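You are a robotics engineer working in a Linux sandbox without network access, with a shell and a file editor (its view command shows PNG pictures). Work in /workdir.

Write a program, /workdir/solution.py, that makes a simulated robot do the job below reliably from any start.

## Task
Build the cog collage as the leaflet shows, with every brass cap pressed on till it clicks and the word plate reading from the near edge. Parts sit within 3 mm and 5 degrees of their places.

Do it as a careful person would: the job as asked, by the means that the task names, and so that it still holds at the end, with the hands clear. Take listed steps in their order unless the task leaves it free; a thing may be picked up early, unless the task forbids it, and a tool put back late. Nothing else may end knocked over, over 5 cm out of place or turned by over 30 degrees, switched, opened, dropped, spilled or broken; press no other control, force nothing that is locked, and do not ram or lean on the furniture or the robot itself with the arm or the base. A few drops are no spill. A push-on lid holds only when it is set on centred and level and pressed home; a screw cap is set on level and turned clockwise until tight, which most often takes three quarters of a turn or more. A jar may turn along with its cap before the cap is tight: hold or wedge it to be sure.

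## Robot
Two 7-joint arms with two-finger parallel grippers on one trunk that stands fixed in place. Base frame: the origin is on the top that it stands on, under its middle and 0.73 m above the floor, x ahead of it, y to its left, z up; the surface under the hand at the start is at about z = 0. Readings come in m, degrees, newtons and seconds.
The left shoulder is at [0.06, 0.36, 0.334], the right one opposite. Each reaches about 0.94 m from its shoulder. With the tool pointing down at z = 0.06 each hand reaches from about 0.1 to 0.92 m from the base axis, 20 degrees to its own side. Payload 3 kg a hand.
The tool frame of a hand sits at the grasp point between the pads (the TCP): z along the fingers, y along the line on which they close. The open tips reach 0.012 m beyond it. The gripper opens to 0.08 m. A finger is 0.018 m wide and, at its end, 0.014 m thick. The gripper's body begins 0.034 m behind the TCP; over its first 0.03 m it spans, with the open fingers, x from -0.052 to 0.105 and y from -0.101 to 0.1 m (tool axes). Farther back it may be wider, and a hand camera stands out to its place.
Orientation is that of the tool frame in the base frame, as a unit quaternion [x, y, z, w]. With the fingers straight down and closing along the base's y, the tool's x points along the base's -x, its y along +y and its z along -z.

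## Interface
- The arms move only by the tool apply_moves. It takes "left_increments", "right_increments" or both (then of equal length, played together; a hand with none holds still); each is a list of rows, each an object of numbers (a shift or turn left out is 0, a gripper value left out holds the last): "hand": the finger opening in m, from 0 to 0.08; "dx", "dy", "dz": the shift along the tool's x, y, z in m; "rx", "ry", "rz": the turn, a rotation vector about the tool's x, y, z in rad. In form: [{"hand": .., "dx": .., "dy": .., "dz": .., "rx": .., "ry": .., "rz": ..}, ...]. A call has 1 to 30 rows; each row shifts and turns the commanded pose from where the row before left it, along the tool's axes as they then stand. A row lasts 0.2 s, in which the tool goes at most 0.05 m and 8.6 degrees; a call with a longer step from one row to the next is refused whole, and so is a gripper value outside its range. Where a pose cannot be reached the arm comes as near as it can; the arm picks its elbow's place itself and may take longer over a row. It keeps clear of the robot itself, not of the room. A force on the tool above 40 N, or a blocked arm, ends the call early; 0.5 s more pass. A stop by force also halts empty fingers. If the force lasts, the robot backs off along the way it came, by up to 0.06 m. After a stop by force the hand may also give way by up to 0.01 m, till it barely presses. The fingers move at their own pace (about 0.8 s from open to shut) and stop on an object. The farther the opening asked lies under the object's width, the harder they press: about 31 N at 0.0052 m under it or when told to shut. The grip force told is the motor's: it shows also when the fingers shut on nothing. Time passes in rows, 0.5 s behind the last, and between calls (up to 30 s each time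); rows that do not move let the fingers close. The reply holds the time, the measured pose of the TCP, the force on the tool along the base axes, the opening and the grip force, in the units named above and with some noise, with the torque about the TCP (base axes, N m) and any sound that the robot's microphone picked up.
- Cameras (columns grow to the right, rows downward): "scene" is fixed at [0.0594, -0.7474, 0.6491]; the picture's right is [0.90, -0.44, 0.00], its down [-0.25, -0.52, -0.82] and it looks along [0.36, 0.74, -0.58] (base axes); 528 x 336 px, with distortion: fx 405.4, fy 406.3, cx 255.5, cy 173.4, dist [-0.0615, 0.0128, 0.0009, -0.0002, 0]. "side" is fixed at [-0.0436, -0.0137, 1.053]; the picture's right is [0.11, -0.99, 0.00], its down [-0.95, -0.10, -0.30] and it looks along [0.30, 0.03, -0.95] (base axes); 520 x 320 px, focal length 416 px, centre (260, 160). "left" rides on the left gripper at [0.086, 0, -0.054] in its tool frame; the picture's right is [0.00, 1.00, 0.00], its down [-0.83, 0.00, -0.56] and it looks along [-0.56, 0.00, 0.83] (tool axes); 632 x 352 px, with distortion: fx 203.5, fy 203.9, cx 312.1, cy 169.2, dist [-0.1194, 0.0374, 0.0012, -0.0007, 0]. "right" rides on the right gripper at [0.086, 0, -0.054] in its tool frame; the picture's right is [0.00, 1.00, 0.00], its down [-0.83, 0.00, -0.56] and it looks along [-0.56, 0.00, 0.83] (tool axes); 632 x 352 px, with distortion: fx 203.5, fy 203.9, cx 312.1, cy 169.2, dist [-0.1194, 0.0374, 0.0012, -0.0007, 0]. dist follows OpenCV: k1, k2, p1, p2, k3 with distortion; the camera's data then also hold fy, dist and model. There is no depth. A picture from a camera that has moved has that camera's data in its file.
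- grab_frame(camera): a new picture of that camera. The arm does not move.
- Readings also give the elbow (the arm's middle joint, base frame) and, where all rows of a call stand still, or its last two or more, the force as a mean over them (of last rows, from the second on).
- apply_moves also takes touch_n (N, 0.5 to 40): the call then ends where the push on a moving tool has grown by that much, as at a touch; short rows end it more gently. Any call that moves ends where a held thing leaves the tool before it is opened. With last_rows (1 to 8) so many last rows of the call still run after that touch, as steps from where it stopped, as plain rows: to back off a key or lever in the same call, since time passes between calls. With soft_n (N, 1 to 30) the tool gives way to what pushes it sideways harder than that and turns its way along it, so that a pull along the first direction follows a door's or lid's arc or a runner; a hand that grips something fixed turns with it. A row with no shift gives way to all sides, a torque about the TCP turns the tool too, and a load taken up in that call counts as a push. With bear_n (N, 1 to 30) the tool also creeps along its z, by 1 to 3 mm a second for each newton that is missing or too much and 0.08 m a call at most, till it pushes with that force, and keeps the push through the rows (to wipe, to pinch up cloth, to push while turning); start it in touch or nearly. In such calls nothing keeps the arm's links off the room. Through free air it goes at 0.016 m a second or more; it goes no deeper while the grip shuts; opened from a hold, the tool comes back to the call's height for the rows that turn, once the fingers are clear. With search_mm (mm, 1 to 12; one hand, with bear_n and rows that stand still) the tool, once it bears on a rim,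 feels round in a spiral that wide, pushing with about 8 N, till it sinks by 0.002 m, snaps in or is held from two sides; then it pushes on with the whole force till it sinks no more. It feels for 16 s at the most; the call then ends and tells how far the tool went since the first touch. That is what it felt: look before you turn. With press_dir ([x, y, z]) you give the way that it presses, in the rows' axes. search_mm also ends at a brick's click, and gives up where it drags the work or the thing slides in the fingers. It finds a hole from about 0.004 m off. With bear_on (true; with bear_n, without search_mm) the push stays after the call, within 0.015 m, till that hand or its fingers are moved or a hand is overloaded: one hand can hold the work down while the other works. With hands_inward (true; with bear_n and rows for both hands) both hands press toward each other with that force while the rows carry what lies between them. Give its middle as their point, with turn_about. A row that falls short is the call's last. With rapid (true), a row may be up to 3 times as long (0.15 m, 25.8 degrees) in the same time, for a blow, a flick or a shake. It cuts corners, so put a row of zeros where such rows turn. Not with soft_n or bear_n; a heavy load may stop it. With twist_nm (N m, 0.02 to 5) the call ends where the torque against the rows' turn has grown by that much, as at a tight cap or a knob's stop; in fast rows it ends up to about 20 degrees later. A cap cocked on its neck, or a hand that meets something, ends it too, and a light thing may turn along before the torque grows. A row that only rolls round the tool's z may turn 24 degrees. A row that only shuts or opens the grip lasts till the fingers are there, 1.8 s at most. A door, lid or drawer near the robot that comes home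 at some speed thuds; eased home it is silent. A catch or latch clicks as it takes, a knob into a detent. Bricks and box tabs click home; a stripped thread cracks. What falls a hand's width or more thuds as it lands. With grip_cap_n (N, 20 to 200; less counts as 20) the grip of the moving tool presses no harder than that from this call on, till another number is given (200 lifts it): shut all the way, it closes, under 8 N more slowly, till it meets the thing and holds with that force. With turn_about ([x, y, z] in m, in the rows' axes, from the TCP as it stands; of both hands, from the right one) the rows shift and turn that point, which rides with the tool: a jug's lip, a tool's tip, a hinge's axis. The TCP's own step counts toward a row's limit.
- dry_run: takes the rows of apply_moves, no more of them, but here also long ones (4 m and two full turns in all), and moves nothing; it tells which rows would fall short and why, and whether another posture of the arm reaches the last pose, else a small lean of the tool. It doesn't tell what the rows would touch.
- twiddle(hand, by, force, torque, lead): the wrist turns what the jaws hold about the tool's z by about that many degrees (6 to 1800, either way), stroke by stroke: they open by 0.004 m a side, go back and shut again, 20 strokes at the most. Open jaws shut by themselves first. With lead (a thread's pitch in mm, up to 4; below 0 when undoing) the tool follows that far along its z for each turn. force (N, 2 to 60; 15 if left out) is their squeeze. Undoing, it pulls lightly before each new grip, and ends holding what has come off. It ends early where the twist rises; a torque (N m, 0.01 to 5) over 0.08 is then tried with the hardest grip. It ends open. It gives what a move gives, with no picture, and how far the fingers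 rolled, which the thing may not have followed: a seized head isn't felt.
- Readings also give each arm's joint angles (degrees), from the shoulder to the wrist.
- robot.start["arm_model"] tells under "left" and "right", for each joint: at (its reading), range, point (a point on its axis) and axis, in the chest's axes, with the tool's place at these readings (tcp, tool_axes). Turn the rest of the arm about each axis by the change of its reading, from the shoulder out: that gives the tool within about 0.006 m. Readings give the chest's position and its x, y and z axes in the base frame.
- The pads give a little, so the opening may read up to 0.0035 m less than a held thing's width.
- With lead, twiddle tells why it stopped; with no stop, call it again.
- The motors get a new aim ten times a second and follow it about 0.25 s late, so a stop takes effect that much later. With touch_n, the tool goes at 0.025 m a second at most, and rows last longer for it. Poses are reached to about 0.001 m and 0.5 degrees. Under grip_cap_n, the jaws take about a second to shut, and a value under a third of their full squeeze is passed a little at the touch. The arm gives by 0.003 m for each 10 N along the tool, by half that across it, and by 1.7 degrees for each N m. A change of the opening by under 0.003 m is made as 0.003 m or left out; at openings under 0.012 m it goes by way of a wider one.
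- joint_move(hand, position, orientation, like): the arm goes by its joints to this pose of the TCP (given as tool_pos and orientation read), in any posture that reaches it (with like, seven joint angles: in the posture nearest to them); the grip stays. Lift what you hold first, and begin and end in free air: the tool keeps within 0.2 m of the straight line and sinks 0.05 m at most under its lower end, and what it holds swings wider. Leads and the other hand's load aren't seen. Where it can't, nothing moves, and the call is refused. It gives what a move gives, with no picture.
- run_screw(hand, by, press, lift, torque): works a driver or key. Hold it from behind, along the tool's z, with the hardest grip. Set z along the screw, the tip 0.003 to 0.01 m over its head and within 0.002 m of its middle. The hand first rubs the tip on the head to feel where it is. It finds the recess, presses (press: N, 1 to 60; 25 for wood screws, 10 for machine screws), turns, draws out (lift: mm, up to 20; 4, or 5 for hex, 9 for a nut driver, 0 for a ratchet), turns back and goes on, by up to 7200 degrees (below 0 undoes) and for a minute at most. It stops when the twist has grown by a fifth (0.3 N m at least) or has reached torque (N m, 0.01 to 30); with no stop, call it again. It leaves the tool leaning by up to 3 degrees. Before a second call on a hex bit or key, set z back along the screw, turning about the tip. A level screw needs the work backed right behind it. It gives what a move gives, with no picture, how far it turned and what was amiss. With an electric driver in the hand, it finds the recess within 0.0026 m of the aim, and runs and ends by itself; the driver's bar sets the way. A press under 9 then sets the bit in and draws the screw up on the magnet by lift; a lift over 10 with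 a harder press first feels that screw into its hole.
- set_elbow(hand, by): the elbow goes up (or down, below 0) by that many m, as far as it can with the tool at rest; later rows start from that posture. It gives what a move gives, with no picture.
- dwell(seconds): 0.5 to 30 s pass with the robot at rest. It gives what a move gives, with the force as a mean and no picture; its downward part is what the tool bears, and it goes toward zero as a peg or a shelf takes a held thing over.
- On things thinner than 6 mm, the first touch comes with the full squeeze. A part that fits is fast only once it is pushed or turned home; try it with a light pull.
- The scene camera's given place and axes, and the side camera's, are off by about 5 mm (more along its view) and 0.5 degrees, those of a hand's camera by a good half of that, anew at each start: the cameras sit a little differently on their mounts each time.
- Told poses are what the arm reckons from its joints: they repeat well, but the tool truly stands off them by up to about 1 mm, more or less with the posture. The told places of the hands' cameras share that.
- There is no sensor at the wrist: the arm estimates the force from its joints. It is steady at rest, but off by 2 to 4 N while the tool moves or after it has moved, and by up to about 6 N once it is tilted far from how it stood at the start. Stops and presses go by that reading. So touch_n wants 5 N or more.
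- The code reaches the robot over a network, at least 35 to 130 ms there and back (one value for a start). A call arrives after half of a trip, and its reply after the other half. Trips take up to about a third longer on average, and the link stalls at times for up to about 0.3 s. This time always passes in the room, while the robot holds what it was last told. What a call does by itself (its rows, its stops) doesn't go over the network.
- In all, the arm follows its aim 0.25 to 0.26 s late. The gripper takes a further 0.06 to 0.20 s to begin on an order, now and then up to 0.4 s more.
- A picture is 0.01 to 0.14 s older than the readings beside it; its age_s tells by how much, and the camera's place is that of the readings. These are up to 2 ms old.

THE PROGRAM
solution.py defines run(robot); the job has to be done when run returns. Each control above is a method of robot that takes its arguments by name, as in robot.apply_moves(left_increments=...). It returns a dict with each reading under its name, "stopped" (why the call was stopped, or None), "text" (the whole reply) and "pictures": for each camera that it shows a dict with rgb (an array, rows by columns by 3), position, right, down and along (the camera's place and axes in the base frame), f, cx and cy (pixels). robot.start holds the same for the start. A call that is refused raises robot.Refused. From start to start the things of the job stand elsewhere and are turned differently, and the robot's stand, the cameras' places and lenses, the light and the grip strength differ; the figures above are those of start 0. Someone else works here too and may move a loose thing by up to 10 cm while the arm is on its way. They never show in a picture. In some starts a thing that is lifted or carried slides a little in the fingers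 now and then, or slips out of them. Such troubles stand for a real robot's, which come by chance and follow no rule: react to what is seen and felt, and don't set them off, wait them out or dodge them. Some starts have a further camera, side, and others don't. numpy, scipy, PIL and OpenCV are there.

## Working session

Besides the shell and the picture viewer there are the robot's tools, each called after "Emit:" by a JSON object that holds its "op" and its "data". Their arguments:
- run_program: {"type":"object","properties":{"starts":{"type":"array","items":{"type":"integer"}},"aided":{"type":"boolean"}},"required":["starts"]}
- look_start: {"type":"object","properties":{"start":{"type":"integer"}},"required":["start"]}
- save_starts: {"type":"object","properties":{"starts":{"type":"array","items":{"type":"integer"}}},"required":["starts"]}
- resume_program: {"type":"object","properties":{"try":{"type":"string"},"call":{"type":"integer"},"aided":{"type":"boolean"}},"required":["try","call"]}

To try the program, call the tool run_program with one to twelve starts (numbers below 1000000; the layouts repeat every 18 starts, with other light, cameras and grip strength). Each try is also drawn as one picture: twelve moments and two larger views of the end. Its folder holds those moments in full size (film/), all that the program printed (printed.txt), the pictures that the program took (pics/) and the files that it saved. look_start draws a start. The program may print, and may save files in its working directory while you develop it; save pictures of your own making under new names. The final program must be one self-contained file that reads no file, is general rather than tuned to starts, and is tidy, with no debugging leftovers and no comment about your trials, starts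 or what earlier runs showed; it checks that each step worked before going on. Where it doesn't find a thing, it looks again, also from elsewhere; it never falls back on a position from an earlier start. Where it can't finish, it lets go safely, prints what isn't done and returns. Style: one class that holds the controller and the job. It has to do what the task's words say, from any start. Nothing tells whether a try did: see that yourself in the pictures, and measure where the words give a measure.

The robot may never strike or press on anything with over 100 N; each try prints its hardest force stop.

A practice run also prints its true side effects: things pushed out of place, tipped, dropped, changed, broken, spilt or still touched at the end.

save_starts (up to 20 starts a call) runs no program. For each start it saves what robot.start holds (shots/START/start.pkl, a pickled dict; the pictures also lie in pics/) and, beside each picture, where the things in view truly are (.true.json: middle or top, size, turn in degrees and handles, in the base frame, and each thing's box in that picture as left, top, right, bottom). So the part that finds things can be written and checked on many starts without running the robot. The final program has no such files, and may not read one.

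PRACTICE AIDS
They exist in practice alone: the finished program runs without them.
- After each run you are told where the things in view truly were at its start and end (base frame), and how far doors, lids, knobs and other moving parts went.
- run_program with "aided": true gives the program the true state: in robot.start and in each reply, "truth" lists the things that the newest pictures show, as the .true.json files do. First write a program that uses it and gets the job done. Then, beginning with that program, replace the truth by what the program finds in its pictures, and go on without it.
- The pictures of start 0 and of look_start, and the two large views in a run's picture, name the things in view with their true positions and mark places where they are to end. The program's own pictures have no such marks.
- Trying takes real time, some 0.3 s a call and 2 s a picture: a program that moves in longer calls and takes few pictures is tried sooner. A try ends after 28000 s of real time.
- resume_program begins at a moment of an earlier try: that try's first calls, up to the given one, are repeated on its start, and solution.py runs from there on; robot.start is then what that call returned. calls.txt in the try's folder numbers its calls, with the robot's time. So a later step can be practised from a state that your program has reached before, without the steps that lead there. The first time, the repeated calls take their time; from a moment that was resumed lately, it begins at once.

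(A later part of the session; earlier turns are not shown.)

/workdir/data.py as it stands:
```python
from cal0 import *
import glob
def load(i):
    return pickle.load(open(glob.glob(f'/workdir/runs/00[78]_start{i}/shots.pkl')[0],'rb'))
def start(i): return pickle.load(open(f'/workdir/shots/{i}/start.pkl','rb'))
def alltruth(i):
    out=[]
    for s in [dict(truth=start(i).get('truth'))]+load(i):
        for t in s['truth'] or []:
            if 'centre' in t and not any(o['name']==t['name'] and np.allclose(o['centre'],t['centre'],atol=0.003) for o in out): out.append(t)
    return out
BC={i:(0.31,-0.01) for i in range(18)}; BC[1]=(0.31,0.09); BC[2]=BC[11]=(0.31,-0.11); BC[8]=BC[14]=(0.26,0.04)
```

```bash
cd /workdir && cat src/h_job.py src/z_dev.py; cat dump.py rep.sh rep2.py ed.py
```

```text
    # ---------------------------------------------------------------- looking

    def sweep(self, reach):
        """Pictures from above of the working hand's half of the table."""
        side = SIDE[self.hand]
        self.grip(0.08)
        views = []
        for y in (0.5, 0.32, 0.14):
            self.travel(pose([reach + 0.02 * (y > 0.4), y * side, 0.3], orient(-90 * side, 34)))
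            views.append(self.photo())
        return views

    def study_board(self, rough, overview):
        """Calibrates the working hand's camera on the board and finds the posts; True if that worked."""
        side = SIDE[self.hand]
        views = []
        for x, y, yaw, pitch, distance in ((0, 0, 170, 0, 0.2), (0.03, 0.04, 110, 10, 0.16), (0, -0.04, 50, 0, 0.2),
                                           (-0.02, -0.05, 0, 30, 0.18), (-0.02, 0.05, 0, 30, 0.18), (0, 0, -60, 0, 0.2)):
            place = aimed(rough[:3, 3] + [x, y * side, 0], orient(-yaw * side, pitch), distance)
            if np.isfinite(self.strain(place[None])[0]) and self.travel(place):
                views.append(self.photo())
        views += [view for view in overview if view.hand == self.hand][1:]
        board = self.calibrate(views, rough)
        board = board if board is None else self.find_posts(views, board)
        if board is None:
            return False
        self.board[self.hand] = board
        for view in overview:
            view.camera = view.told @ self.mount[view.hand]
        return True

    def get_bearings(self):
        """Finds the board, the mat and the loose parts; True if the board was found."""
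        self.hand = "right"
        for reach in (0.38, 0.42, 0.35):
            views = []
            for hand in SIDE:
                self.work_with(hand)
                views += self.sweep(reach)
            self.frame = self.find_board(views)
            if self.frame is None:
                continue
            self.mat = self.find_mat(views)
            self.map_terrain()
            rough, found = self.frame, []
            for view in views:
                self.balance(view)
            for hand in ("right", "left"):
                self.work_with(hand)
                found.append(self.study_board(rough, views))
            if all(found):
                self.frame = between(*self.board.values(), count=2)[0]
                self.mat = self.find_mat(views)
                self.map_terrain()
                self.loose = self.spot_parts(views)
                return True
        return False

    def look_again(self, reach):
        """Finds the loose parts anew, with both hands."""
        views = []
        for hand in sorted(SIDE, key=lambda hand: hand != self.hand):
            self.work_with(hand)
            views += self.sweep(reach)
        self.loose = self.spot_parts(views)

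    def watch(self):
        """Pictures of the board from the same three places each time."""
        self.grip(0.08)
        views = []
        for y, pitch in ((0.07, 30), (0, 5), (-0.07, 30)):
            self.travel(aimed(self.frame[:3, 3] + [0.02, y * SIDE[self.hand], 0], orient(0, pitch), 0.17))
            views.append(self.photo())
        return views

    def find_on_board(self, kind):
        """The part that has come to lie on the board since this hand last watched it, or None."""
        if self.hand not in self.before:
            return None
        views = self.watch()
        for view, before in zip(views, self.before[self.hand]):
            view.before = before
        part = self.spot_fallen(kind, views)
        found = part and self.identify(part, views)
        return found if found and found.score > 0.25 else None

    def look_at(self, target, earlier):
        """A close picture of a point from another side than the earlier ones, or None."""
        yaw, pitch, distance, right, up = np.array(list(product(
            np.arange(0, 360, 15), (-15, -4, 10, 22, 34, 46), (0.14, 0.17, 0.21), (0, -28, 28), (0, 22)))).T
        places = aimed(target, orient(yaw, pitch), distance, right, up)
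        sights = unit(target - (places @ CAMERA)[:, :3, 3])
        cost = np.abs(pitch + 4) / 15 + distance / 0.03 + (np.abs(right) + up) / 20
        for view in earlier:
            cost += 8 * ramp(sights @ unit(target - view.told[:3, 3]), 0.45, 1.0) ** 2
        relief = self.relief()
        relief.tight = np.maximum(relief.loose, relief.wide - 0.01)
        relief.loose = np.maximum(relief.loose, relief.wide)
        option = self.choose(places[:, None], cost + 9 * (sights[:, 2] > -0.6), [self.opening()], relief)
        if option is None:
            return None
        if not self.travel(option[0], relief):
            self.failed.append(option[0])
        return self.photo()

    def on_board(self, part):
        return self.ground(part.pose[None, :3, 3])[0] > self.frame[2, 3] - MM

    def inspect(self, part):
        """Measures a loose part from close by; False if it isn't there, None if this hand can't see it."""
        if part.fallen or self.on_board(part):
            found = self.find_on_board(part.kind)
            if found:
                part.pose, part.fallen = found.pose, True
            if part.fallen:
                return bool(found)
        self.grip(0.08)
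        views, found = [], None
        while len(views) < 4 and not (found and found.lead > 0.15):
            view = self.look_at(part.pose[:3, 3], views)
            if view is None:
                break
            views.append(view)
            if len(views) > 1:
                found = self.identify(part, views)
                seated = any(np.linalg.norm((self.seat_pose(seat) - found.pose)[:3, 3]) < 6 * MM for seat in self.seats(True))
                if found.each.min() < 0.3 or seated:
                    return False
                part.kind, part.pose = found.kind, found.pose
        return found and True

    def sees(self, kind, place):
        """Whether a new picture shows such a part at this pose."""
        return self.scorer(kind, [self.photo()], place[:3, 3])(place[None])[0, 0] > 0.3

    # ---------------------------------------------------------------- handling

    def holding(self):
        """Whether the opening suits the held part and is what it was when the fingers closed."""
        kind, opening = self.held.kind, self.opening()
        least = 2 * min(kind.radius, kind.half) if kind.shape == "peg" else kind.width
        return least - 3.5 * MM < opening < kind.width + 2 * MM and abs(opening - self.held.width) < 2 * MM

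    def above(self, goal):
        return self.tool(self.hand)[2, 3] - goal[2, 3]

    def descend(self, goal):
        """Lowers the tool gently until it touches; returns how far above goal it ended."""
        self.follow([goal], 3 * MM, touch_n=6)
        return self.above(goal)

    def take(self, part, pick):
        """Grips a part and lifts it; True if it came along."""
        near = shifted(pick, LIFT * unit(UP - pick[2, 1] * pick[:3, 1]))
        if self.travel(self.eased(shifted(pick, UP * 0.045))) and (part.fallen or self.sees(part.kind, part.pose)):
            self.grip(part.kind.width + 8 * MM)
            if self.follow([near], touch_n=8) and self.settle(near) and self.descend(pick) < 2.5 * MM:
                self.grip(0)
                self.held = Record(kind=part.kind, pose=np.linalg.inv(self.tool(self.hand)) @ part.pose, width=self.opening())
                self.held.pose[1, 3] = 0
                if self.holding() and self.follow([near], 0.015) and self.holding():
                    self.loose = [other for other in self.loose if other is not part]
                    return True
        self.failed.append(pick)
        self.let_go()
        return False

    def let_go(self):
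        """Opens the fingers a little and draws them up."""
        if self.held:
            self.grip(max(self.opening() + 6 * MM, self.held.kind.width))
            self.held = None
        self.settle(shifted(self.tool(self.hand), UP * LIFT), 2 * MM)

    def put_down(self, goal=None):
        """Sets down what the fingers hold on a free part of the mat, and notes where to look for it."""
        relief, held = self.relief(), self.held
        if goal is None:
            place = self.aim[self.hand] @ held.pose
            foot = [*place[:2, 3], carry(place, held.kind.solid)[:, 2].min()]
            goal = shifted(self.aim[self.hand], self.free_spot(place[:3, 3], relief) - foot)
        if self.opening() > 5 * MM and self.travel(shifted(goal, UP * 0.015), relief):
            self.descend(shifted(goal, -UP * MM))
        lost = self.opening() < 5 * MM
        self.loose.append(loose_part(held.kind, self.tool(self.hand) @ held.pose, 1.0 + lost, self.hand, lost))
        self.let_go()

    def fit_on(self, seat, put):
        """Lowers the held part over its post, feeling for it if need be; True if it went on."""
        put = shifted(put, self.seat_pose(seat)[:3, 3] - (put @ self.held.pose)[:3, 3])
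        over = shifted(put, UP * (POSTS[seat.posts[0]][2] - seat.level + 5 * MM))
        self.snapped = False
        if not self.travel(over):
            return False
        for width in (4, 7):
            if not (self.settle(over) and self.holding()):
                return False
            self.descend(shifted(put, -UP * MM))
            if seat.kind is CAP:
                self.bear(12)
                if not self.snapped and self.above(put) > 4 * MM:
                    self.bear(12, search_mm=width)
                for force in (20, 28):
                    if not self.snapped and self.above(put) < 4 * MM:
                        self.bear(force)
            elif self.above(put) > 2 * MM:
                self.bear(8, search_mm=width)
            if self.snapped or self.above(put) < 4 * MM:
                return self.snapped or self.holding()
        return False

    def confirm(self, seat):
        """Counts a seat as filled, unless its part is seen to lie off it; a cap's click is proof enough."""
        found = None if self.snapped else self.find_on_board(seat.kind)
        if found:
            error = np.linalg.inv(self.seat_pose(seat)) @ found.pose
            leaning = seat.kind.shape != "peg" and np.linalg.norm(error[2, :2]) > 0.1
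            if leaning or np.linalg.norm(error[:3, 3]) > 4 * MM:
                self.loose.append(loose_part(seat.kind, found.pose, 2.0, self.hand, True))
                return
        seat.done = True
        self.before = {}

    def push(self, part, start, end):
        self.grip(part.kind.radius)
        if self.travel(shifted(start, UP * 0.025)) and self.descend(start) < 2.5 * MM:
            self.follow([end], touch_n=12)
            way = self.tool(self.hand)[:3, 3] - start[:3, 3]
            part.pose = shifted(part.pose, way - 3 * MM * unit(way))
            self.follow([shifted(self.aim[self.hand], -3 * MM * unit(way))])
        self.let_go()

    def handle(self, part, step):
        """Fits a part, or makes it easier to take; False if the parts have to be looked for again."""
        if self.hand not in self.before and not any(other.fallen for other in self.loose):
            self.before[self.hand] = self.watch()
        found = self.inspect(part)
        if found is False:
            self.doubts += [] if part.fallen else [part]
            return False
        seats = [seat for seat in step if seat.kind is part.kind and not seat.done]
        if not seats:
            return False
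        seat = max(seats, key=lambda seat: SIDE[self.hand] * self.seat_pose(seat)[1, 3])
        relief = self.relief(without=part)
        certain = found and not (part.fallen and part.kind.shape == "peg")
        middle = part.pose[:3, 3]
        awkward = found and (part.pose[2, 2] < 0.99 or np.linalg.norm(self.free_spot(middle, relief) - middle) > 0.025)
        if certain and (plan := self.plan_fitting(part, seat, relief)) is not None:
            if not self.take(part, plan[0]):
                return True
            if self.fit_on(seat, plan[1]):
                self.let_go()
                self.confirm(seat)
            else:
                self.put_down()
        elif awkward and (plan := self.plan_shifting(part, relief)) is not None:
            if self.take(part, plan[0]):
                self.put_down(plan[1])
        elif awkward and (plan := self.plan_pushing(part, relief)) is not None:
            self.push(part, *plan[:2])
        else:
            part.score -= 0.4
            part.hand = "left" if self.hand == "right" else "right"
        return True

    # ---------------------------------------------------------------- the job

    def nearer_hand(self, part):
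        return part.hand or ("left" if part.pose[1, 3] > self.frame[1, 3] else "right")

    def do_step(self, step):
        """Fills the seats of one of the leaflet's steps; True if all are filled."""
        for attempt in range(10 + 5 * len(step)):
            families = [seat.kind.family for seat in step if not seat.done]
            if not families:
                break
            parts = [part for part in self.loose if part.kind.family in families]
            if parts:
                part = max(parts, key=lambda part: part.score + 0.3 * (self.nearer_hand(part) == self.hand))
                self.work_with(self.nearer_hand(part))
            if not parts or not self.handle(part, step):
                self.look_again((0.38, 0.42, 0.35)[attempt % 3])
        return all(seat.done for seat in step)

    def run(self):
        try:
            if self.get_bearings():
                all(self.do_step(step) for step in self.steps)
        except (self.robot.Refused, ValueError, np.linalg.LinAlgError, cv2.error) as error:
            print(f"Stopped early: {error}")
        with suppress(self.robot.Refused):
            if self.held:
                self.put_down()
            self.park()
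        for seat in self.seats(False):
            print(f"Not done: the {seat.kind.name} is not fitted (post: {', '.join(seat.posts)}).")


def run(robot):
    with warnings.catch_warnings():
        warnings.simplefilter("ignore", RuntimeWarning)
        CogCollage(robot).run()


# ---- development logging (not part of the final program)
import pickle, time, traceback
np.set_printoptions(suppress=True, linewidth=250, precision=2)
LOG = open('log.txt', 'w'); DEPTH = [0]; SHOTS = []; EVENTS = []; TRUTH = [[]]; CALL = [0]
def log(*a):
    LOG.write('  ' * DEPTH[0] + ' '.join(str(x) for x in a) + '\n'); LOG.flush()
def fmt(x):
    if isinstance(x, np.ndarray) and x.shape == (4, 4):
        if x[2, 2] < -0.3:
            e = Rotation.from_matrix(DOWN @ x[:3, :3]).as_euler('ZYX', degrees=True) * [-1, 1, 1]
            return 'T(%.1f %.1f %.1f|%.0f %.0f %.0f)' % (*x[:3, 3] * 1000, *e)
        return 'P(%.1f %.1f %.1f|yaw%.0f tilt%.0f)' % (*x[:3, 3] * 1000, np.degrees(np.arctan2(x[1, 0], x[0, 0])), np.degrees(np.arccos(np.clip(x[2, 2], -1, 1))))
    if isinstance(x, np.ndarray) and x.ndim == 3: return '[' + ' '.join(fmt(y) for y in x[:3]) + ']'
    if isinstance(x, np.ndarray): return str(x.round(3)) if x.size < 9 else ''
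    if isinstance(x, Record):
        if hasattr(x, 'told'): return 'v%d' % x.n
        if hasattr(x, 'posts'): return 'seat:' + x.posts[0]
        if hasattr(x, 'pose'): return x.kind.name + fmt(x.pose) + ''.join(' %s%s' % (k[0], np.round(getattr(x, k), 2)) for k in ('score', 'lead', 'each') if hasattr(x, k))
        return getattr(x, 'name', '')
    if isinstance(x, list): return '[' + ', '.join(fmt(y) for y in x) + ']'
    if isinstance(x, float): return '%.4f' % x
    return str(x)
def true_of(kind, p, truth):
    key = {'cap': 'cap', 'spacer': 'spacer', 'word plate': 'plate'}.get(kind.family, kind.family)
    T = [t for t in (truth or []) + sum((s['truth'] or [] for s in SHOTS[-3:][::-1] if s['call'] > CALL[0] - 14), []) * (not any(key in t['name'] for t in truth or [])) if 'centre' in t and key in t['name']]
    if not T: return ''
    t = min(T, key=lambda t: np.linalg.norm(t['centre'] - p[:3, 3]))
    per = 360 if kind is PLATE else 360 / np.gcd(kind.teeth, kind.spokes) if kind.shape == 'cog' else 1e-6
    return 'TRUE %s err%s tilt%d dyaw%.0f' % (t['name'].split()[0], ((p[:3, 3] - t['centre']) * 1000).round(1), t['tilt'], wrap(np.degrees(np.arctan2(p[1, 0], p[0, 0])) - t['yaw'], per))
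class Spy:
    def __init__(s, r): s.r = r; s.start = r.start; s.Refused = r.Refused; s.n = s.t = s.stops = 0
    def grab_frame(s, **k):
        s.n += 1; s.last = s.r.grab_frame(**k); TRUTH[0] = s.last.get('truth'); CALL[0] = s.n; return s.last
    def dry_run(s, **k):
        s.n += 1; r = s.r.dry_run(**k)
        if 'every row is in reach' not in r['text']: log('DRY', r['text'][:230].replace('\n', ' '))
        return r
    def joint_move(s, **k):
        s.n += 1; r = s.r.joint_move(**k); log('#%d JOINT' % s.n, r[k['hand'] + '_joint angles'], r['stopped'] or ''); return r
    def apply_moves(s, **k):
        if s.t > GUARD or s.stops > 2: raise RuntimeError('dev guard')
        s.n += 1; r = s.r.apply_moves(**k); h = 'left' if 'left_increments' in k else 'right'
        extra = [l for l in r['text'].split('\n') if not l.startswith(('left_', 'right_', 'time_s', 'chest', 'left joints', 'right joints', 'stopped'))]
        s.t = r['time_s']; s.stops += 'its limit' in (r['stopped'] or ''); extra = [e[:150] for e in extra if not e.startswith('stops so far')]
        T = pose(r[h + '_tool_pos'], Rotation.from_quat(r[h + '_orientation']).as_matrix())
        log('#%d' % s.n, h[0], len(k[h + '_increments']), {a: b for a, b in k.items() if 'incr' not in a and a != 'press_dir'} or '', fmt(T), 'o%.1f' % (r[h + '_opening'] * 1000), 'F', r[h + '_contact_force'], 'q3,4', r[h + '_joint angles'][2:4], 't', r['time_s'], ('touch' if 'as much as was asked' in r['stopped'] else 'sank' if 'it sank' in r['stopped'] else 'STOP ' + r['stopped'][:130]) if r['stopped'] else '', extra or '')
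        return r
def traced(name):
    f = getattr(CogCollage, name)
    def g(self, *a, **k):
        t = time.time(); log('>', name, *[fmt(x) for x in a if not (name == 'handle' and isinstance(x, list))]); DEPTH[0] += 1
        if name == 'identify': EVENTS.append((a[0].kind.name, a[0].pose.copy(), [v.n for v in a[1]]))
        if name == 'spot_fallen': EVENTS.append(('fallen', a[0].name, [v.n for v in a[1]], [v.before.n for v in a[1]]))
        if name == 'spot_parts': EVENTS.append(('spot', [s.done for st in self.steps for s in st], [v.n for v in a[0]]))
        try: r = f(self, *a, **k)
        finally: DEPTH[0] -= 1
        if name == 'spot_parts':
            for p in r: log('   ', fmt(p), true_of(p.kind, p.pose, sum((SHOTS[v.n]['truth'] or [] for v in a[0]), [])))
        else: log('<', name, fmt(r), true_of(r.kind, r.pose, TRUTH[0]) if name in ('identify', 'spot_fallen') and r else '', '%.1fs' % (time.time() - t))
        return r
    setattr(CogCollage, name, g)
for name in 'find_board find_mat calibrate find_posts spot_parts identify inspect plan_fitting plan_shifting plan_pushing take fit_on put_down push confirm find_on_board spot_fallen handle look_again'.split():
    if hasattr(CogCollage, name): traced(name)
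_photo = CogCollage.photo
def photo(self, *a, **k):
    v = _photo(self, *a, **k); v.n = len(SHOTS); pic = dict(self.robot.last['pictures'][self.hand])
    pic['rgb'] = cv2.imencode('.png', pic['rgb'])[1]
    SHOTS.append(dict(cam=self.hand, pic=pic, truth=TRUTH[0], call=self.robot.n, read={k: x for k, x in self.state.items() if k not in ('pictures', 'truth')},
                      held=self.held and (self.held.kind.name, self.held.pose.copy()), done=[s.done for st in self.steps for s in st]))
    log('photo v%d' % v.n, ('held ' + true_of(self.held.kind, self.tool(self.hand) @ self.held.pose, TRUTH[0])) if self.held else '')
    return v
CogCollage.photo = photo
def sees(self, kind, place):
    v = self.scorer(kind, [self.photo()], place[:3, 3])(place[None])[0, 0]; log('sees', kind.name, '%.2f' % v, true_of(kind, place, TRUTH[0])); return v > 0.3
CogCollage.sees = sees
_settle = CogCollage.descend
def descend(self, goal):
    if self.held and EXTRA: self.photo()
    return _settle(self, goal)
CogCollage.descend = descend
EXTRA = False; DROP = 1.0; GUARD = 4200
_fit_on = CogCollage.fit_on; RNG = [None]
def fit_on(self, seat, put):
    if RNG[0] is None: RNG[0] = np.random.default_rng(int(self.frame[0, 3] * 1e7) % 10000)
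    rng = RNG[0]
    if DROP and not getattr(seat, 'dropped', 0) and rng.random() < DROP:
        seat.dropped = 1
        goal = shifted(put, UP * (POSTS[seat.posts[0]][2] - seat.level + 5 * MM))
        path = self.route(self.aim[self.hand], goal, np.vstack([hand_points(self.opening()), carry(self.held.pose, self.held.kind.solid[::7])]), self.relief())
        ok = [i for i, p in enumerate(path[:-1]) if self.ground(p[None, :3, 3])[0] > self.frame[2, 3] - MM]
        i = rng.choice(ok); path = path[:i + 1]
        path[-1] = shifted(path[-1], [*rng.normal(0, 0.004, 2), 0])
        if self.follow(path):
            log('DROP', fmt(self.tool(self.hand))); self.grip(self.opening() + 0.012); self.grip(0)
        return False
    return _fit_on(self, seat, put)
CogCollage.fit_on = fit_on
if DROP:
    _do_step = CogCollage.do_step
    def do_step(self, step):
        for seat in step: seat.kind = seat.kind
        if not _do_step(self, step): log('STEP FAILED')
        return True
    CogCollage.do_step = do_step
def run(robot):
    warnings.simplefilter('ignore'); t = time.time()
    job = CogCollage(Spy(robot))
    try: job.run()
    except Exception: log(traceback.format_exc()); print(traceback.format_exc()[-600:])
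    pickle.dump(dict(shots=SHOTS, events=EVENTS, setup=(job.board, job.mount, job.bare, job.mat, job.grey, job.frame)), open('dump.pkl', 'wb'))
    print('real %.0fs cpu %.0fs sim %.0fs calls %d pics %d' % (time.time() - t, time.process_time(), job.state['time_s'], job.robot.n, len(SHOTS)))
import glob,pickle,time,sys,os
exec(''.join(open(f).read() for f in sorted(glob.glob('/workdir/src/[a-y]_*.py'))))
np.set_printoptions(suppress=True,linewidth=220,precision=2); warnings.simplefilter('ignore')
KINDS={k.name:k for k in (BLUE,BLACK,BROWN,GOLD,TEAL,RED,SHORT,TALL,CAP,PLATE)}
class Fake:
    def __init__(s,read): s.start=read
    def grab_frame(s,camera): return {'pictures':{camera:s.pic}}
class Run:
    def __init__(s,name):
        d=pickle.load(open(f'/workdir/runs/{name}/dump.pkl','rb')); s.shots=d['shots']; s.events=d['events']
        j=s.j=CogCollage(Fake(s.shots[0]['read']))
        j.board,j.mount,j.bare,j.mat,j.grey,j.frame=d['setup']; j.map_terrain()
        s.log=open(f'/workdir/runs/{name}/log.txt').read().split('\n')
    def rgb(s,n): return cv2.imdecode(s.shots[n]['pic']['rgb'],1)
    def view(s,n):
        sh=s.shots[n]; j=s.j; j.state=sh['read']; j.hand=sh['cam']; j.robot.pic=dict(sh['pic'],rgb=s.rgb(n))
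        for seat,d in zip([x for st in j.steps for x in st],sh['done']): seat.done=d
        v=j.photo(); v.n=n; return v
    def truth(s,n,key,near=None):
        T=[t for t in s.shots[n]['truth'] or [] if 'centre' in t and key in t['name']]
        if near is not None: T.sort(key=lambda t:np.linalg.norm(t['centre']-near))
        return T[0] if T else None
    def before(s,pattern):
        out=[]
        for a,b in zip(s.log,s.log[1:]):
            if pattern in b and 'photo v' in a: out.append(int(a.split('photo v')[1].split()[0]))
        return out
def crop(r,v,middle,rad,size=200,kind=None):
    t=np.linspace(-rad,rad,size); sight=middle-v.camera[:3,3]; across=unit(np.cross(v.camera[:3,1],sight))
    fr=pose(v.camera[:3,3],np.stack([across,np.cross(unit(sight),across),unit(sight)],1))
    P=carry(fr,grid(t,t,np.linalg.norm(sight))).transpose(1,0,2)
    im=cv2.remap(r.rgb(v.n),*[np.float32(a) for a in project(v,P)],cv2.INTER_LINEAR)
    if kind is None: return im
    look=r.j.appearance(v,P); like=likeness(kind,look)
    if not kind.tint: like=np.maximum(like*(kind is PLATE),np.clip(-look.light/0.6,-0.5,2)*look.new)
    L=np.uint8(np.nan_to_num(np.clip(like*120+10,0,255)))[...,None].repeat(3,2); L[np.isnan(like)]=(0,0,120)
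    return np.vstack([im,L])
def save(ims,cols,name='/workdir/v/a.png'):
    ims=list(ims)+[0*ims[0]]*(-len(ims)%cols)
    cv2.imwrite(name,np.vstack([np.hstack(ims[i:i+cols]) for i in range(0,len(ims),cols)])[...,::-1])
def tpose(t): return pose(t['centre'],turn('ZY',t['yaw'],t['tilt']))
def fallen(r,k):
    e=r.events[k]; V=[]
    for n,b in zip(e[2],e[3]):
        vb=r.view(b); v=r.view(n); v.before=vb; V.append(v)
    return KINDS[e[1]],V
def newthing(r,k):
    e=r.events[k]; key={'cap':'cap','word plate':'plate'}.get(e[1],e[1].replace(' spacer',' cog spacer'))
    old=[t for n in e[3] for t in r.shots[n]['truth'] or [] if 'centre' in t]
    if 'spacer' in key: key='spacer'
    T=[t for n in e[2] for t in r.shots[n]['truth'] or [] if 'centre' in t and key in t['name'] and abs(t['centre'][0]-r.j.frame[0,3])<.125 and abs(t['centre'][1]-r.j.frame[1,3])<.165
       and not any(o['name']==t['name'] and np.allclose(o['centre'],t['centre'],atol=.003) for o in old)]
    return T[0] if T else None
def dcrop(r,v,middle,rad,size=160):
    t=np.linspace(-rad,rad,size); sight=middle-v.camera[:3,3]; across=unit(np.cross(v.camera[:3,1],sight))
    fr=pose(v.camera[:3,3],np.stack([across,np.cross(unit(sight),across),unit(sight)],1))
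    P=carry(fr,grid(t,t,np.linalg.norm(sight))).transpose(1,0,2)
    im=cv2.remap(r.rgb(v.n),*[np.float32(a) for a in project(v,P)],cv2.INTER_LINEAR)
    d=sample(v,P)-sample(v.before,on_level(v.camera[:3,3],P,r.j.frame[2,3]))
    return np.vstack([im,np.uint8(np.clip(128+250*np.nan_to_num(d),0,255))])
#!/bin/sh
# compact report of a run's log
for d in /workdir/runs/$1_start*; do echo "== $(basename $d)"; python3 - $d/log.txt <<'PY'
import sys,re
out=[]
for i,l in enumerate(open(sys.argv[1]),1):
    s=l.strip()
    m=re.search(r'err\[(.*?)\] tilt(\d+) dyaw(-?\d+)',s)
    big=m and max(abs(float(x)) for x in m.group(1).split())>2.2
    if s.startswith('> handle'): out.append('\n%d %s'%(i,s[9:].split('P(')[0].replace(' cog','').replace(' spacer',''))) if 0 else None
    if (s.startswith('#') and ('STOP' in s or 'JOINT' in s or 'search_mm' in s or ('heard' in s and 'snap' not in s))) : out.append('%d '%i+re.sub(r' F \[.*?\] q3,4 \[.*?\]','',s)[:210])
    elif re.match(r'< (take|fit_on|inspect|put_down|handle) (False|None)|> look_again|< plan_pushing|Traceback|\w+Error',s): out.append('%d '%i+s[:100])
    elif big and (s.startswith(('photo','< identify','sees'))): out.append('%d '%i+s[:150])
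print('\n'.join(out[:45])); 
PY
done
import sys,re
L=open(f'/workdir/runs/{sys.argv[1]}/log.txt').read().split('\n')
line='';out=[]
for i,l in enumerate(L,1):
    s=l.strip()
    m=re.search(r'err\[(.*?)\] tilt(\d+) dyaw(-?\d+)',s)
    e=m and 'e'+','.join('%.0f'%float(x) for x in m.group(1).split())+' t%s'%m.group(2)
    if s.startswith('> handle'): 
        nm=s[9:].split('P(')[0].replace(' cog','').replace(' spacer','').replace('word ','')
        out.append(line); line='%d %s:'%(i,nm); fallen=False
    elif s.startswith('DROP'): line+=' DROP'
    elif s.startswith('< spot_fallen'): fallen=True; line+=' spot'+(re.search(r' s([\d.]+)',s[14:].split(')')[-1]).group(1)+'(%s)'%(e or '?') if 'None' not in s[:20] else 'None')
    elif s.startswith('< identify') and (fallen or len(sys.argv)>4): line+=' id%s/T%s(%s)'%(re.search(r'\) s(-?[\d.]+)',s).group(1),(re.search(r'tilt(\d+)\)',s) or [0,'inv'])[1],e); fallen=False
    elif re.match(r'< (take|fit_on|inspect) (False|None)',s): line+=' '+s.split()[1]+'-'+s.split()[2][0]
    elif re.match(r'< fit_on True',s): line+=' FIT'
    elif re.match(r'< plan_(shifting|pushing)',s): line+=' '+s[7:11]+('-N' if 'None' in s else '')
    elif s.startswith('> look_again'): line+=' LOOK'
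    elif 'left the tool' in s: line+=' SLIP'
    elif 'its limit' in s: line+=' FORCE'
    elif s.startswith('STEP'): line+=' STEPFAILED'
out.append(line)
a,b=(int(sys.argv[2]),int(sys.argv[3])) if len(sys.argv)>3 else (0,999)
print('\n'.join(out[a:b])); print(len(out))
def sub(f,a,b):
    f='/workdir/src/'+f; s=open(f).read(); assert s.count(a)==1,(f,a,s.count(a)); open(f,'w').write(s.replace(a,b))
def cut(f,a,b,new):
    f='/workdir/src/'+f; s=open(f).read(); assert s.count(a)==1,(f,a,s.count(a)); i=s.index(a); j=s.index(b,i); open(f,'w').write(s[:i]+new+s[j:])
```

```bash
cd /workdir && sed -n 3120,3215p runs/013_start5/log.txt | cut -c1-220 | grep -v "^ *#" | head -70; echo ......; sed -n 2430,2520p runs/013_start13/log.txt | cut -c1-220 | grep -v "^ *#" | head -60
```

```text
  > confirm seat:black
  < confirm None  0.0s
< handle True  37.3s
> handle capP(171.9 376.6 7.0|yaw0 tilt0) s0.99
  photo v449 
  photo v450 
  photo v451 
  > inspect capP(171.9 376.6 7.0|yaw0 tilt0) s0.99
    photo v452 
    photo v453 
    > identify capP(171.9 376.6 7.0|yaw0 tilt0) s0.99 [v452, v453]
    < identify capP(172.1 376.1 7.0|yaw0 tilt0) s0.81 l0.14 e[0.82 0.8 ] TRUE brass err[0.1 0.1 0. ] tilt0 dyaw-0 1.7s
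    photo v454 
    > identify capP(172.1 376.1 7.0|yaw0 tilt0) s0.99 [v452, v453, v454]
    < identify capP(171.9 376.3 6.0|yaw1 tilt3) s0.78 l0.22 e[0.86 0.81 0.82] TRUE brass err[-0.1  0.3 -1. ] tilt0 dyaw0 2.3s
  < inspect True  20.0s
  > plan_fitting capP(171.9 376.3 6.0|yaw1 tilt3) s0.99 seat:brown 
  < plan_fitting None  0.2s
  > plan_shifting capP(171.9 376.3 6.0|yaw1 tilt3) s0.99 
    DRY left hand would fall short: row 15 (row 15: the arm would meet the robot's body; short by 0.026 m and 0.0 degrees; another posture of the arm reaches the last pose)
    DRY left hand would fall short: row 15 (row 15: the arm would meet the robot's body; short by 0.026 m and 0.0 degrees; another posture of the arm reaches the last pose)
    DRY left hand would fall short: row 15 (row 15: the arm would meet the robot's body; short by 0.026 m and 0.0 degrees; another posture of the arm reaches the last pose)
    DRY left hand would fall short: row 15 (row 15: the arm would meet the robot's body; short by 0.026 m and 0.0 degrees; another posture of the arm reaches the last pose)
    DRY left hand would fall short: row 15 (row 15: the arm would meet the robot's body; short by 0.026 m and 0.0 degrees; another posture of the arm reaches the last pose)
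    DRY left hand would fall short: row 15 (row 15: the arm would meet the robot's body; short by 0.026 m and 0.0 degrees; another posture of the arm reaches the last pose)
    DRY left hand would fall short: row 15 (row 15: the arm would meet the robot's body; short by 0.026 m and 0.0 degrees; another posture of the arm reaches the last pose)
    DRY left hand would fall short: row 15 (row 15: the arm would meet the robot's body; short by 0.026 m and 0.0 degrees; another posture of the arm reaches the last pose)
    DRY left hand would fall short: row 15 (row 15: the arm would meet the robot's body; short by 0.026 m and 0.0 degrees; another posture of the arm reaches the last pose)
    DRY left hand would fall short: row 15 (row 15: the arm would meet the robot's body; short by 0.026 m and 0.0 degrees; another posture of the arm reaches the last pose)
    DRY left hand would fall short: row 15 (row 15: the arm would meet the robot's body; short by 0.026 m and 0.0 degrees; another posture of the arm reaches the last pose)
    DRY left hand would fall short: row 15 (row 15: the arm would meet the robot's body; short by 0.026 m and 0.0 degrees; another posture of the arm reaches the last pose)
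    DRY left hand would fall short: row 15 (row 15: the arm would meet the robot's body; short by 0.026 m and 0.0 degrees; another posture of the arm reaches the last pose)
    DRY left hand would fall short: row 15 (row 15: the arm would meet the robot's body; short by 0.026 m and 0.0 degrees; another posture of the arm reaches the last pose)
    DRY left hand would fall short: row 15 (row 15: the arm would meet the robot's body; short by 0.026 m and 0.0 degrees; another posture of the arm reaches the last pose)
    DRY left hand would fall short: row 15 (row 15: the arm would meet the robot's body; short by 0.026 m and 0.0 degrees; another posture of the arm reaches the last pose)
    DRY left hand would fall short: row 15 (row 15: the arm would meet the robot's body; short by 0.026 m and 0.0 degrees; another posture of the arm reaches the last pose)
    DRY left hand would fall short: row 15, 30 (row 15: the arm would meet the robot's body; short by 0.026 m and 0.0 degrees; no clear posture reaches the last pose from here; it does with the tool turned by [11.0, 0.0,
    DRY left hand would fall short: row 15 (row 15: the arm would meet the robot's body; short by 0.026 m and 0.0 degrees; another posture of the arm reaches the last pose)
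    DRY left hand would fall short: row 15 (row 15: the arm would meet the robot's body; short by 0.026 m and 0.0 degrees; another posture of the arm reaches the last pose)
    DRY left hand would fall short: row 15 (row 15: the arm would meet the robot's body; short by 0.026 m and 0.0 degrees; another posture of the arm reaches the last pose)
    DRY left hand would fall short: row 15 (row 15: the arm would meet the robot's body; short by 0.026 m and 0.0 degrees; another posture of the arm reaches the last pose)
    DRY left hand would fall short: row 15 (row 15: the arm would meet the robot's body; short by 0.026 m and 0.0 degrees; another posture of the arm reaches the last pose)
    DRY left hand would fall short: row 15 (row 15: the arm would meet the robot's body; short by 0.026 m and 0.0 degrees; another posture of the arm reaches the last pose)
    DRY left hand would fall short: row 15 (row 15: the arm would meet the robot's body; short by 0.026 m and 0.0 degrees; another posture of the arm reaches the last pose)
  < plan_shifting None  16.1s
  > plan_pushing capP(171.9 376.3 6.0|yaw1 tilt3) s0.99 
  < plan_pushing None  5.2s
< handle True  53.2s
> handle capP(251.9 330.7 17.5|yaw0 tilt0) s0.98
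  > inspect capP(251.9 330.7 17.5|yaw0 tilt0) s0.98
    photo v455 
    photo v456 
    > identify capP(251.9 330.7 17.5|yaw0 tilt0) s0.98 [v455, v456]
    < identify capP(252.0 330.3 17.5|yaw0 tilt0) s0.89 l0.21 e[0.9  0.87] TRUE brass err[ 0.   0.3 -0.5] tilt0 dyaw0 1.7s
  < inspect True  10.7s
  > plan_fitting capP(252.0 330.3 17.5|yaw0 tilt0) s0.98 seat:brown 
  < plan_fitting None  0.4s
  > plan_shifting capP(252.0 330.3 17.5|yaw0 tilt0) s0.98 
  < plan_shifting [T(256.4 330.3 27.9|-0 38 0) T(390.3 308.0 28.0|-0 38 0)]  4.6s
  > take capP(252.0 330.3 17.5|yaw0 tilt0) s0.98 T(256.4 330.3 27.9|-0 38 0)
    photo v457 
    sees cap 0.74 TRUE brass err[ 0.   0.3 -0.5] tilt0 dyaw0
  < take True  6.7s
  > put_down T(390.3 308.0 28.0|-0 38 0)
  < put_down None  6.0s
< handle True  30.3s
> handle capP(386.1 307.9 17.6|yaw0 tilt1) s1.0
  > inspect capP(386.1 307.9 17.6|yaw0 tilt1) s1.0
......
  < fit_on True  12.5s
  > confirm seat:brown
  < confirm None  0.0s
< handle True  33.8s
> handle capP(150.6 285.7 7.0|yaw0 tilt0) s0.99
  photo v332 
  photo v333 
  photo v334 
  > inspect capP(150.6 285.7 7.0|yaw0 tilt0) s0.99
    photo v335 
    photo v336 
    > identify capP(150.6 285.7 7.0|yaw0 tilt0) s0.99 [v335, v336]
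    < identify capP(153.1 286.8 7.2|yaw1 tilt90) s0.79 l0.23 e[0.79 0.8 ] TRUE brass err[-0.9  0.8  0.2] tilt89 dyaw-0 1.6s
  < inspect True  8.3s
  > plan_fitting capP(153.1 286.8 7.2|yaw1 tilt90) s0.99 seat:red 
  < plan_fitting None  0.0s
  > plan_shifting capP(153.1 286.8 7.2|yaw1 tilt90) s0.99 
    DRY left hand would fall short: row 15, 16 (row 15: the arm would meet the robot's body; short by 0.018 m and 0.0 degrees; another posture of the arm reaches the last pose)
    DRY left hand would fall short: row 15, 16, 17 (row 15: the arm would meet the robot's body; short by 0.018 m and 0.0 degrees; another posture of the arm reaches the last pose)
    DRY left hand would fall short: row 15, 16 (row 15: the arm would meet the robot's body; short by 0.018 m and 0.0 degrees; another posture of the arm reaches the last pose)
    DRY left hand would fall short: row 15, 16 (row 15: the arm would meet the robot's body; short by 0.018 m and 0.0 degrees; another posture of the arm reaches the last pose)
    DRY left hand would fall short: row 15, 16, 17 (row 15: the arm would meet the robot's body; short by 0.018 m and 0.0 degrees; another posture of the arm reaches the last pose)
    DRY left hand would fall short: row 15, 16 (row 15: the arm would meet the robot's body; short by 0.018 m and 0.0 degrees; another posture of the arm reaches the last pose)
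    DRY left hand would fall short: row 15, 16 (row 15: the arm would meet the robot's body; short by 0.018 m and 0.0 degrees; another posture of the arm reaches the last pose)
    DRY left hand would fall short: row 15, 16, 17 (row 15: the arm would meet the robot's body; short by 0.018 m and 0.0 degrees; another posture of the arm reaches the last pose)
    DRY left hand would fall short: row 15, 16 (row 15: the arm would meet the robot's body; short by 0.018 m and 0.0 degrees; another posture of the arm reaches the last pose)
    DRY left hand would fall short: row 15, 16 (row 15: the arm would meet the robot's body; short by 0.018 m and 0.0 degrees; another posture of the arm reaches the last pose)
    DRY left hand would fall short: row 15, 16, 17 (row 15: the arm would meet the robot's body; short by 0.018 m and 0.0 degrees; another posture of the arm reaches the last pose)
    DRY left hand would fall short: row 15, 16 (row 15: the arm would meet the robot's body; short by 0.018 m and 0.0 degrees; another posture of the arm reaches the last pose)
    DRY left hand would fall short: row 15, 16, 17 (row 15: the arm would meet the robot's body; short by 0.048 m and 0.0 degrees; another posture of the arm reaches the last pose)
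    DRY left hand would fall short: row 15, 16, 17 (row 15: the arm would meet the robot's body; short by 0.018 m and 0.0 degrees; another posture of the arm reaches the last pose)
    DRY left hand would fall short: row 15, 16, 17 (row 15: the arm would meet the robot's body; short by 0.018 m and 0.0 degrees; another posture of the arm reaches the last pose)
    DRY left hand would fall short: row 15, 16 (row 15: the arm would meet the robot's body; short by 0.048 m and 0.0 degrees; another posture of the arm reaches the last pose)
    DRY left hand would fall short: row 15, 16 (row 15: the arm would meet the robot's body; short by 0.018 m and 0.0 degrees; another posture of the arm reaches the last pose)
    DRY left hand would fall short: row 15, 16, 17 (row 15: the arm would meet the robot's body; short by 0.018 m and 0.0 degrees; another posture of the arm reaches the last pose)
    DRY left hand would fall short: row 15, 16, 17 (row 15: the arm would meet the robot's body; short by 0.048 m and 0.0 degrees; another posture of the arm reaches the last pose)
    DRY left hand would fall short: row 15, 16 (row 15: the arm would meet the robot's body; short by 0.018 m and 0.0 degrees; another posture of the arm reaches the last pose)
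    DRY left hand would fall short: row 15, 16, 17 (row 15: the arm would meet the robot's body; short by 0.048 m and 0.0 degrees; another posture of the arm reaches the last pose)
    DRY left hand would fall short: row 15, 16, 17 (row 15: the arm would meet the robot's body; short by 0.048 m and 0.0 degrees; another posture of the arm reaches the last pose)
    DRY left hand would fall short: row 15, 16, 17 (row 15: the arm would meet the robot's body; short by 0.048 m and 0.0 degrees; another posture of the arm reaches the last pose)
    DRY left hand would fall short: row 15, 16, 17 (row 15: the arm would meet the robot's body; short by 0.048 m and 0.0 degrees; another posture of the arm reaches the last pose)
    DRY left hand would fall short: row 15, 16, 17 (row 15: the arm would meet the robot's body; short by 0.046 m and 0.0 degrees; another posture of the arm reaches the last pose)
  < plan_shifting None  18.9s
  > plan_pushing capP(153.1 286.8 7.2|yaw1 tilt90) s0.99 
  < plan_pushing None  0.0s
< handle True  35.0s
> handle capP(320.5 306.1 17.8|yaw0 tilt0) s0.95
  > inspect capP(320.5 306.1 17.8|yaw0 tilt0) s0.95
    photo v337 
    photo v338 
    > identify capP(320.5 306.1 17.8|yaw0 tilt0) s0.95 [v337, v338]
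    < identify capP(321.3 306.5 17.8|yaw0 tilt0) s0.86 l0.2 e[0.87 0.84] TRUE brass err[ 0.3  0.5 -0.2] tilt0 dyaw-0 1.5s
  < inspect True  9.6s
  > plan_fitting capP(321.3 306.5 17.8|yaw0 tilt0) s0.95 seat:red 
  < plan_fitting [T(323.6 305.9 27.5|-15 20 0) T(309.4 6.0 74.2|-60 20 0)]  1.8s
  > take capP(321.3 306.5 17.8|yaw0 tilt0) s0.95 T(323.6 305.9 27.5|-15 20 0)
    photo v339 
    sees cap 0.82 TRUE brass err[ 0.3  0.5 -0.2] tilt0 dyaw-0
  < take True  9.0s
  DROP T(332.3 55.7 93.0|-53 20 -0)
```

```bash
cd /workdir && cat t9.py t10.py t15.py; ls runs | tail -20; ls shots | head -40 | tr '\n' ' '
```

```text
import glob,sys,os
os.chdir('/tmp'); sys.path.insert(0,'/workdir')
exec(''.join(open(f).read() for f in sorted(glob.glob('/workdir/src/[a-z]_*.py'))))
import data
warnings.simplefilter('ignore')
K={'short cog spacer':SHORT,'tall cog spacer':TALL,'brass post cap':CAP,'black word plate':PLATE,**{k.name:k for k in (BLUE,BLACK,BROWN,GOLD,TEAL,RED)}}
class Kin:
    class Refused(Exception): pass
    def __init__(s,st): s.start=st
    def dry_run(s,**k):
        assert len(list(k.values())[0])<=30; return {'text':'every row is in reach'}
for i in map(int,sys.argv[1:]):
    j=CogCollage(Kin(data.start(i)))
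    j.board,j.mount,j.bare,j.mat,j.grey=pickle.load(open(f'/tmp/su{i}.pkl','rb')); j.frame=j.board['right']; j.mat=np.array([[-.114,-.399],[.194,.399]]); j.map_terrain()
    T=[t for t in data.alltruth(i) if t['name'] in K]
    j.loose=[loose_part(K[t["name"]],pose(t['centre'],turn('ZY',t['yaw'],t['tilt'] if not(t['tilt']==180 and 'spacer' in t['name']) else 0))) for t in T]
    for p in j.loose:
        if p.pose[2,2]>0.999: p.pose[2,3]=(p.pose[2,3]-p.kind.half>0.005)*(j.frame[2,3]-0.012)+p.kind.half
    print('start',i,end=' '); t0=time.time()
    for step in j.steps:
        for seat in step:
            ps=[p for p in j.loose if p.kind is seat.kind]
            if not ps: print('  missing',seat.kind.name); seat.done=True; continue
            p=max(ps,key=lambda p:p.pose[0,3]); j.hand=j.nearer_hand(p)
            for n in range(5):
                R=j.relief(p); plan=j.plan_fitting(p,seat,R)
                if plan is not None:
                    if n and (j.hand!=j.nearer_hand(p)): print('  fit',j.hand[0],fmt(p),fmt(plan))
                    break
                awk=p.pose[2,2]<0.99 or np.linalg.norm(j.free_spot(p.pose[:3,3],R)-p.pose[:3,3])>0.025
                plan=j.plan_shifting(p,R) if awk else None
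                if plan is not None:
                    e=plan[1]@np.linalg.inv(plan[0])@p.pose; (j.hand!=j.nearer_hand(p)) and print('  shift',j.hand[0],fmt(p),fmt(plan),fmt(e))
                    a=e[:3,2]; rest=UP*np.sign(a[2]) if abs(a[2])>0.75 else unit(a*[1,1,0])
                    p.pose=pose([*e[:2,3],0.011+p.kind.half],tilting(a,rest)@e[:3,:3])
                    if len(p.kind.holes)==2 and p.pose[2,2]<0: p.pose=p.pose@pose([0,0,0],turn('y',180))
                    continue
                plan=j.plan_pushing(p,R) if awk else None; plan is None and print('  none',j.hand[0],fmt(p))
                if plan is None: j.hand='left' if j.hand=='right' else 'right'; continue
                w=plan[1,:3,3]-plan[0,:3,3]; p.pose=shifted(p.pose,w-0.003*unit(w))
            else: print('  FAILED',fmt(p))
            seat.done=True; j.loose=[q for q in j.loose if q is not p]
    print('  %.0fs'%(time.time()-t0))
import glob,sys,os
os.chdir('/tmp'); sys.path.insert(0,'/workdir')
exec(''.join(open(f).read() for f in sorted(glob.glob('/workdir/src/[a-z]_*.py'))))
import data, kin
warnings.simplefilter('ignore')
class Kin:
    class Refused(Exception): pass
    def __init__(s,st): s.start=st
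i=5
j=CogCollage(Kin(data.start(i)))
j.board,j.mount,j.bare,j.mat,j.grey=pickle.load(open(f'/tmp/su{i}.pkl','rb')); j.frame=j.board['right']; j.mat=np.array([[-.114,-.399],[.194,.399]]); j.map_terrain()
p=loose_part(CAP,pose([.172,.376,.007],np.eye(3))); j.hand='left'; R=j.relief(p)
picks,cost=j.grasps(p); body=hand_points(p.kind.width+.008)
ov=np.array([overlap(R.tight,q,body) for q in picks]); w=j.extension(np.array([picks,shifted(picks,UP*LIFT)]))
idx=np.where(ov<0)[0]; idx=idx[np.argsort(-w[1][idx])][:5]
for k in idx: print(fmt(picks[k]),(w[:,k]*1e3).round(),ov[k].round(4))
idx=np.where(w[1]>0.215)[0]; idx=idx[np.argsort(ov[idx])][:8]
for k in idx:
    P=carry(picks[k],body); b=(R.tight[cells(P)]-P[:,2]).argmax(); print(' ok:',fmt(picks[k]),(w[:,k]*1e3).round(),ov[k].round(4),(body[b]*1e3).round(),(P[b]*1e3).round())
from dump import *
import dump
def cases(names,want):
    for name in names:
        r=Run(name); seen=[]
        for k,e in enumerate(r.events):
            if e[0]=='fallen' and want in e[1]:
                if name=='013_start13' and 27<k<100 and want=='spacer': continue
                t=newthing(r,k)
                if t is None:
                    if len([s for s in seen if s is None])<3: seen.append(None); yield r,k,None
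                    continue
                if any(c is not None and np.allclose(t['centre'],c,atol=.003) for c in seen): continue
                seen.append(t['centre']); yield r,k,t
for want in sys.argv[1].split(','):
  for r,k,t in cases(sys.argv[2:],want):
    kind,V=fallen(r,k)
    if t: kind={'short cog spacer':SHORT,'tall cog spacer':TALL}.get(t['name'],kind)
    p=r.j.spot_fallen(kind,V)
    if p is None: print(k,'none',t and t['name']); continue
    f=r.j.identify(p,V); c=np.array(t['centre']) if t else p.pose[:3,3]
    print(k,'%-6s'%(t['name'][:5] if t else 'PHANT'),'spot %.2f'%p.score,((p.pose[:3,3]-c)*1e3).round().astype(int),'id %.2f'%f.score,((f.pose[:3,3]-c)*1e3).round(1),'tilt %.0f/%s'%(np.degrees(np.arccos(np.clip(f.pose[2,2],-1,1))),t and t['tilt']),f.each)
008_start10
008_start11
008_start12
008_start13
008_start14
008_start15
008_start16
008_start17
008_start9
009_start3
010_start0
010_start7
011_start0
011_start7
012_start23
012_start26
012_start31
012_start32
013_start13
013_start5
0 1 10 11 12 13 14 15 16 17 2 3 4 5 6 7 8 9 
```

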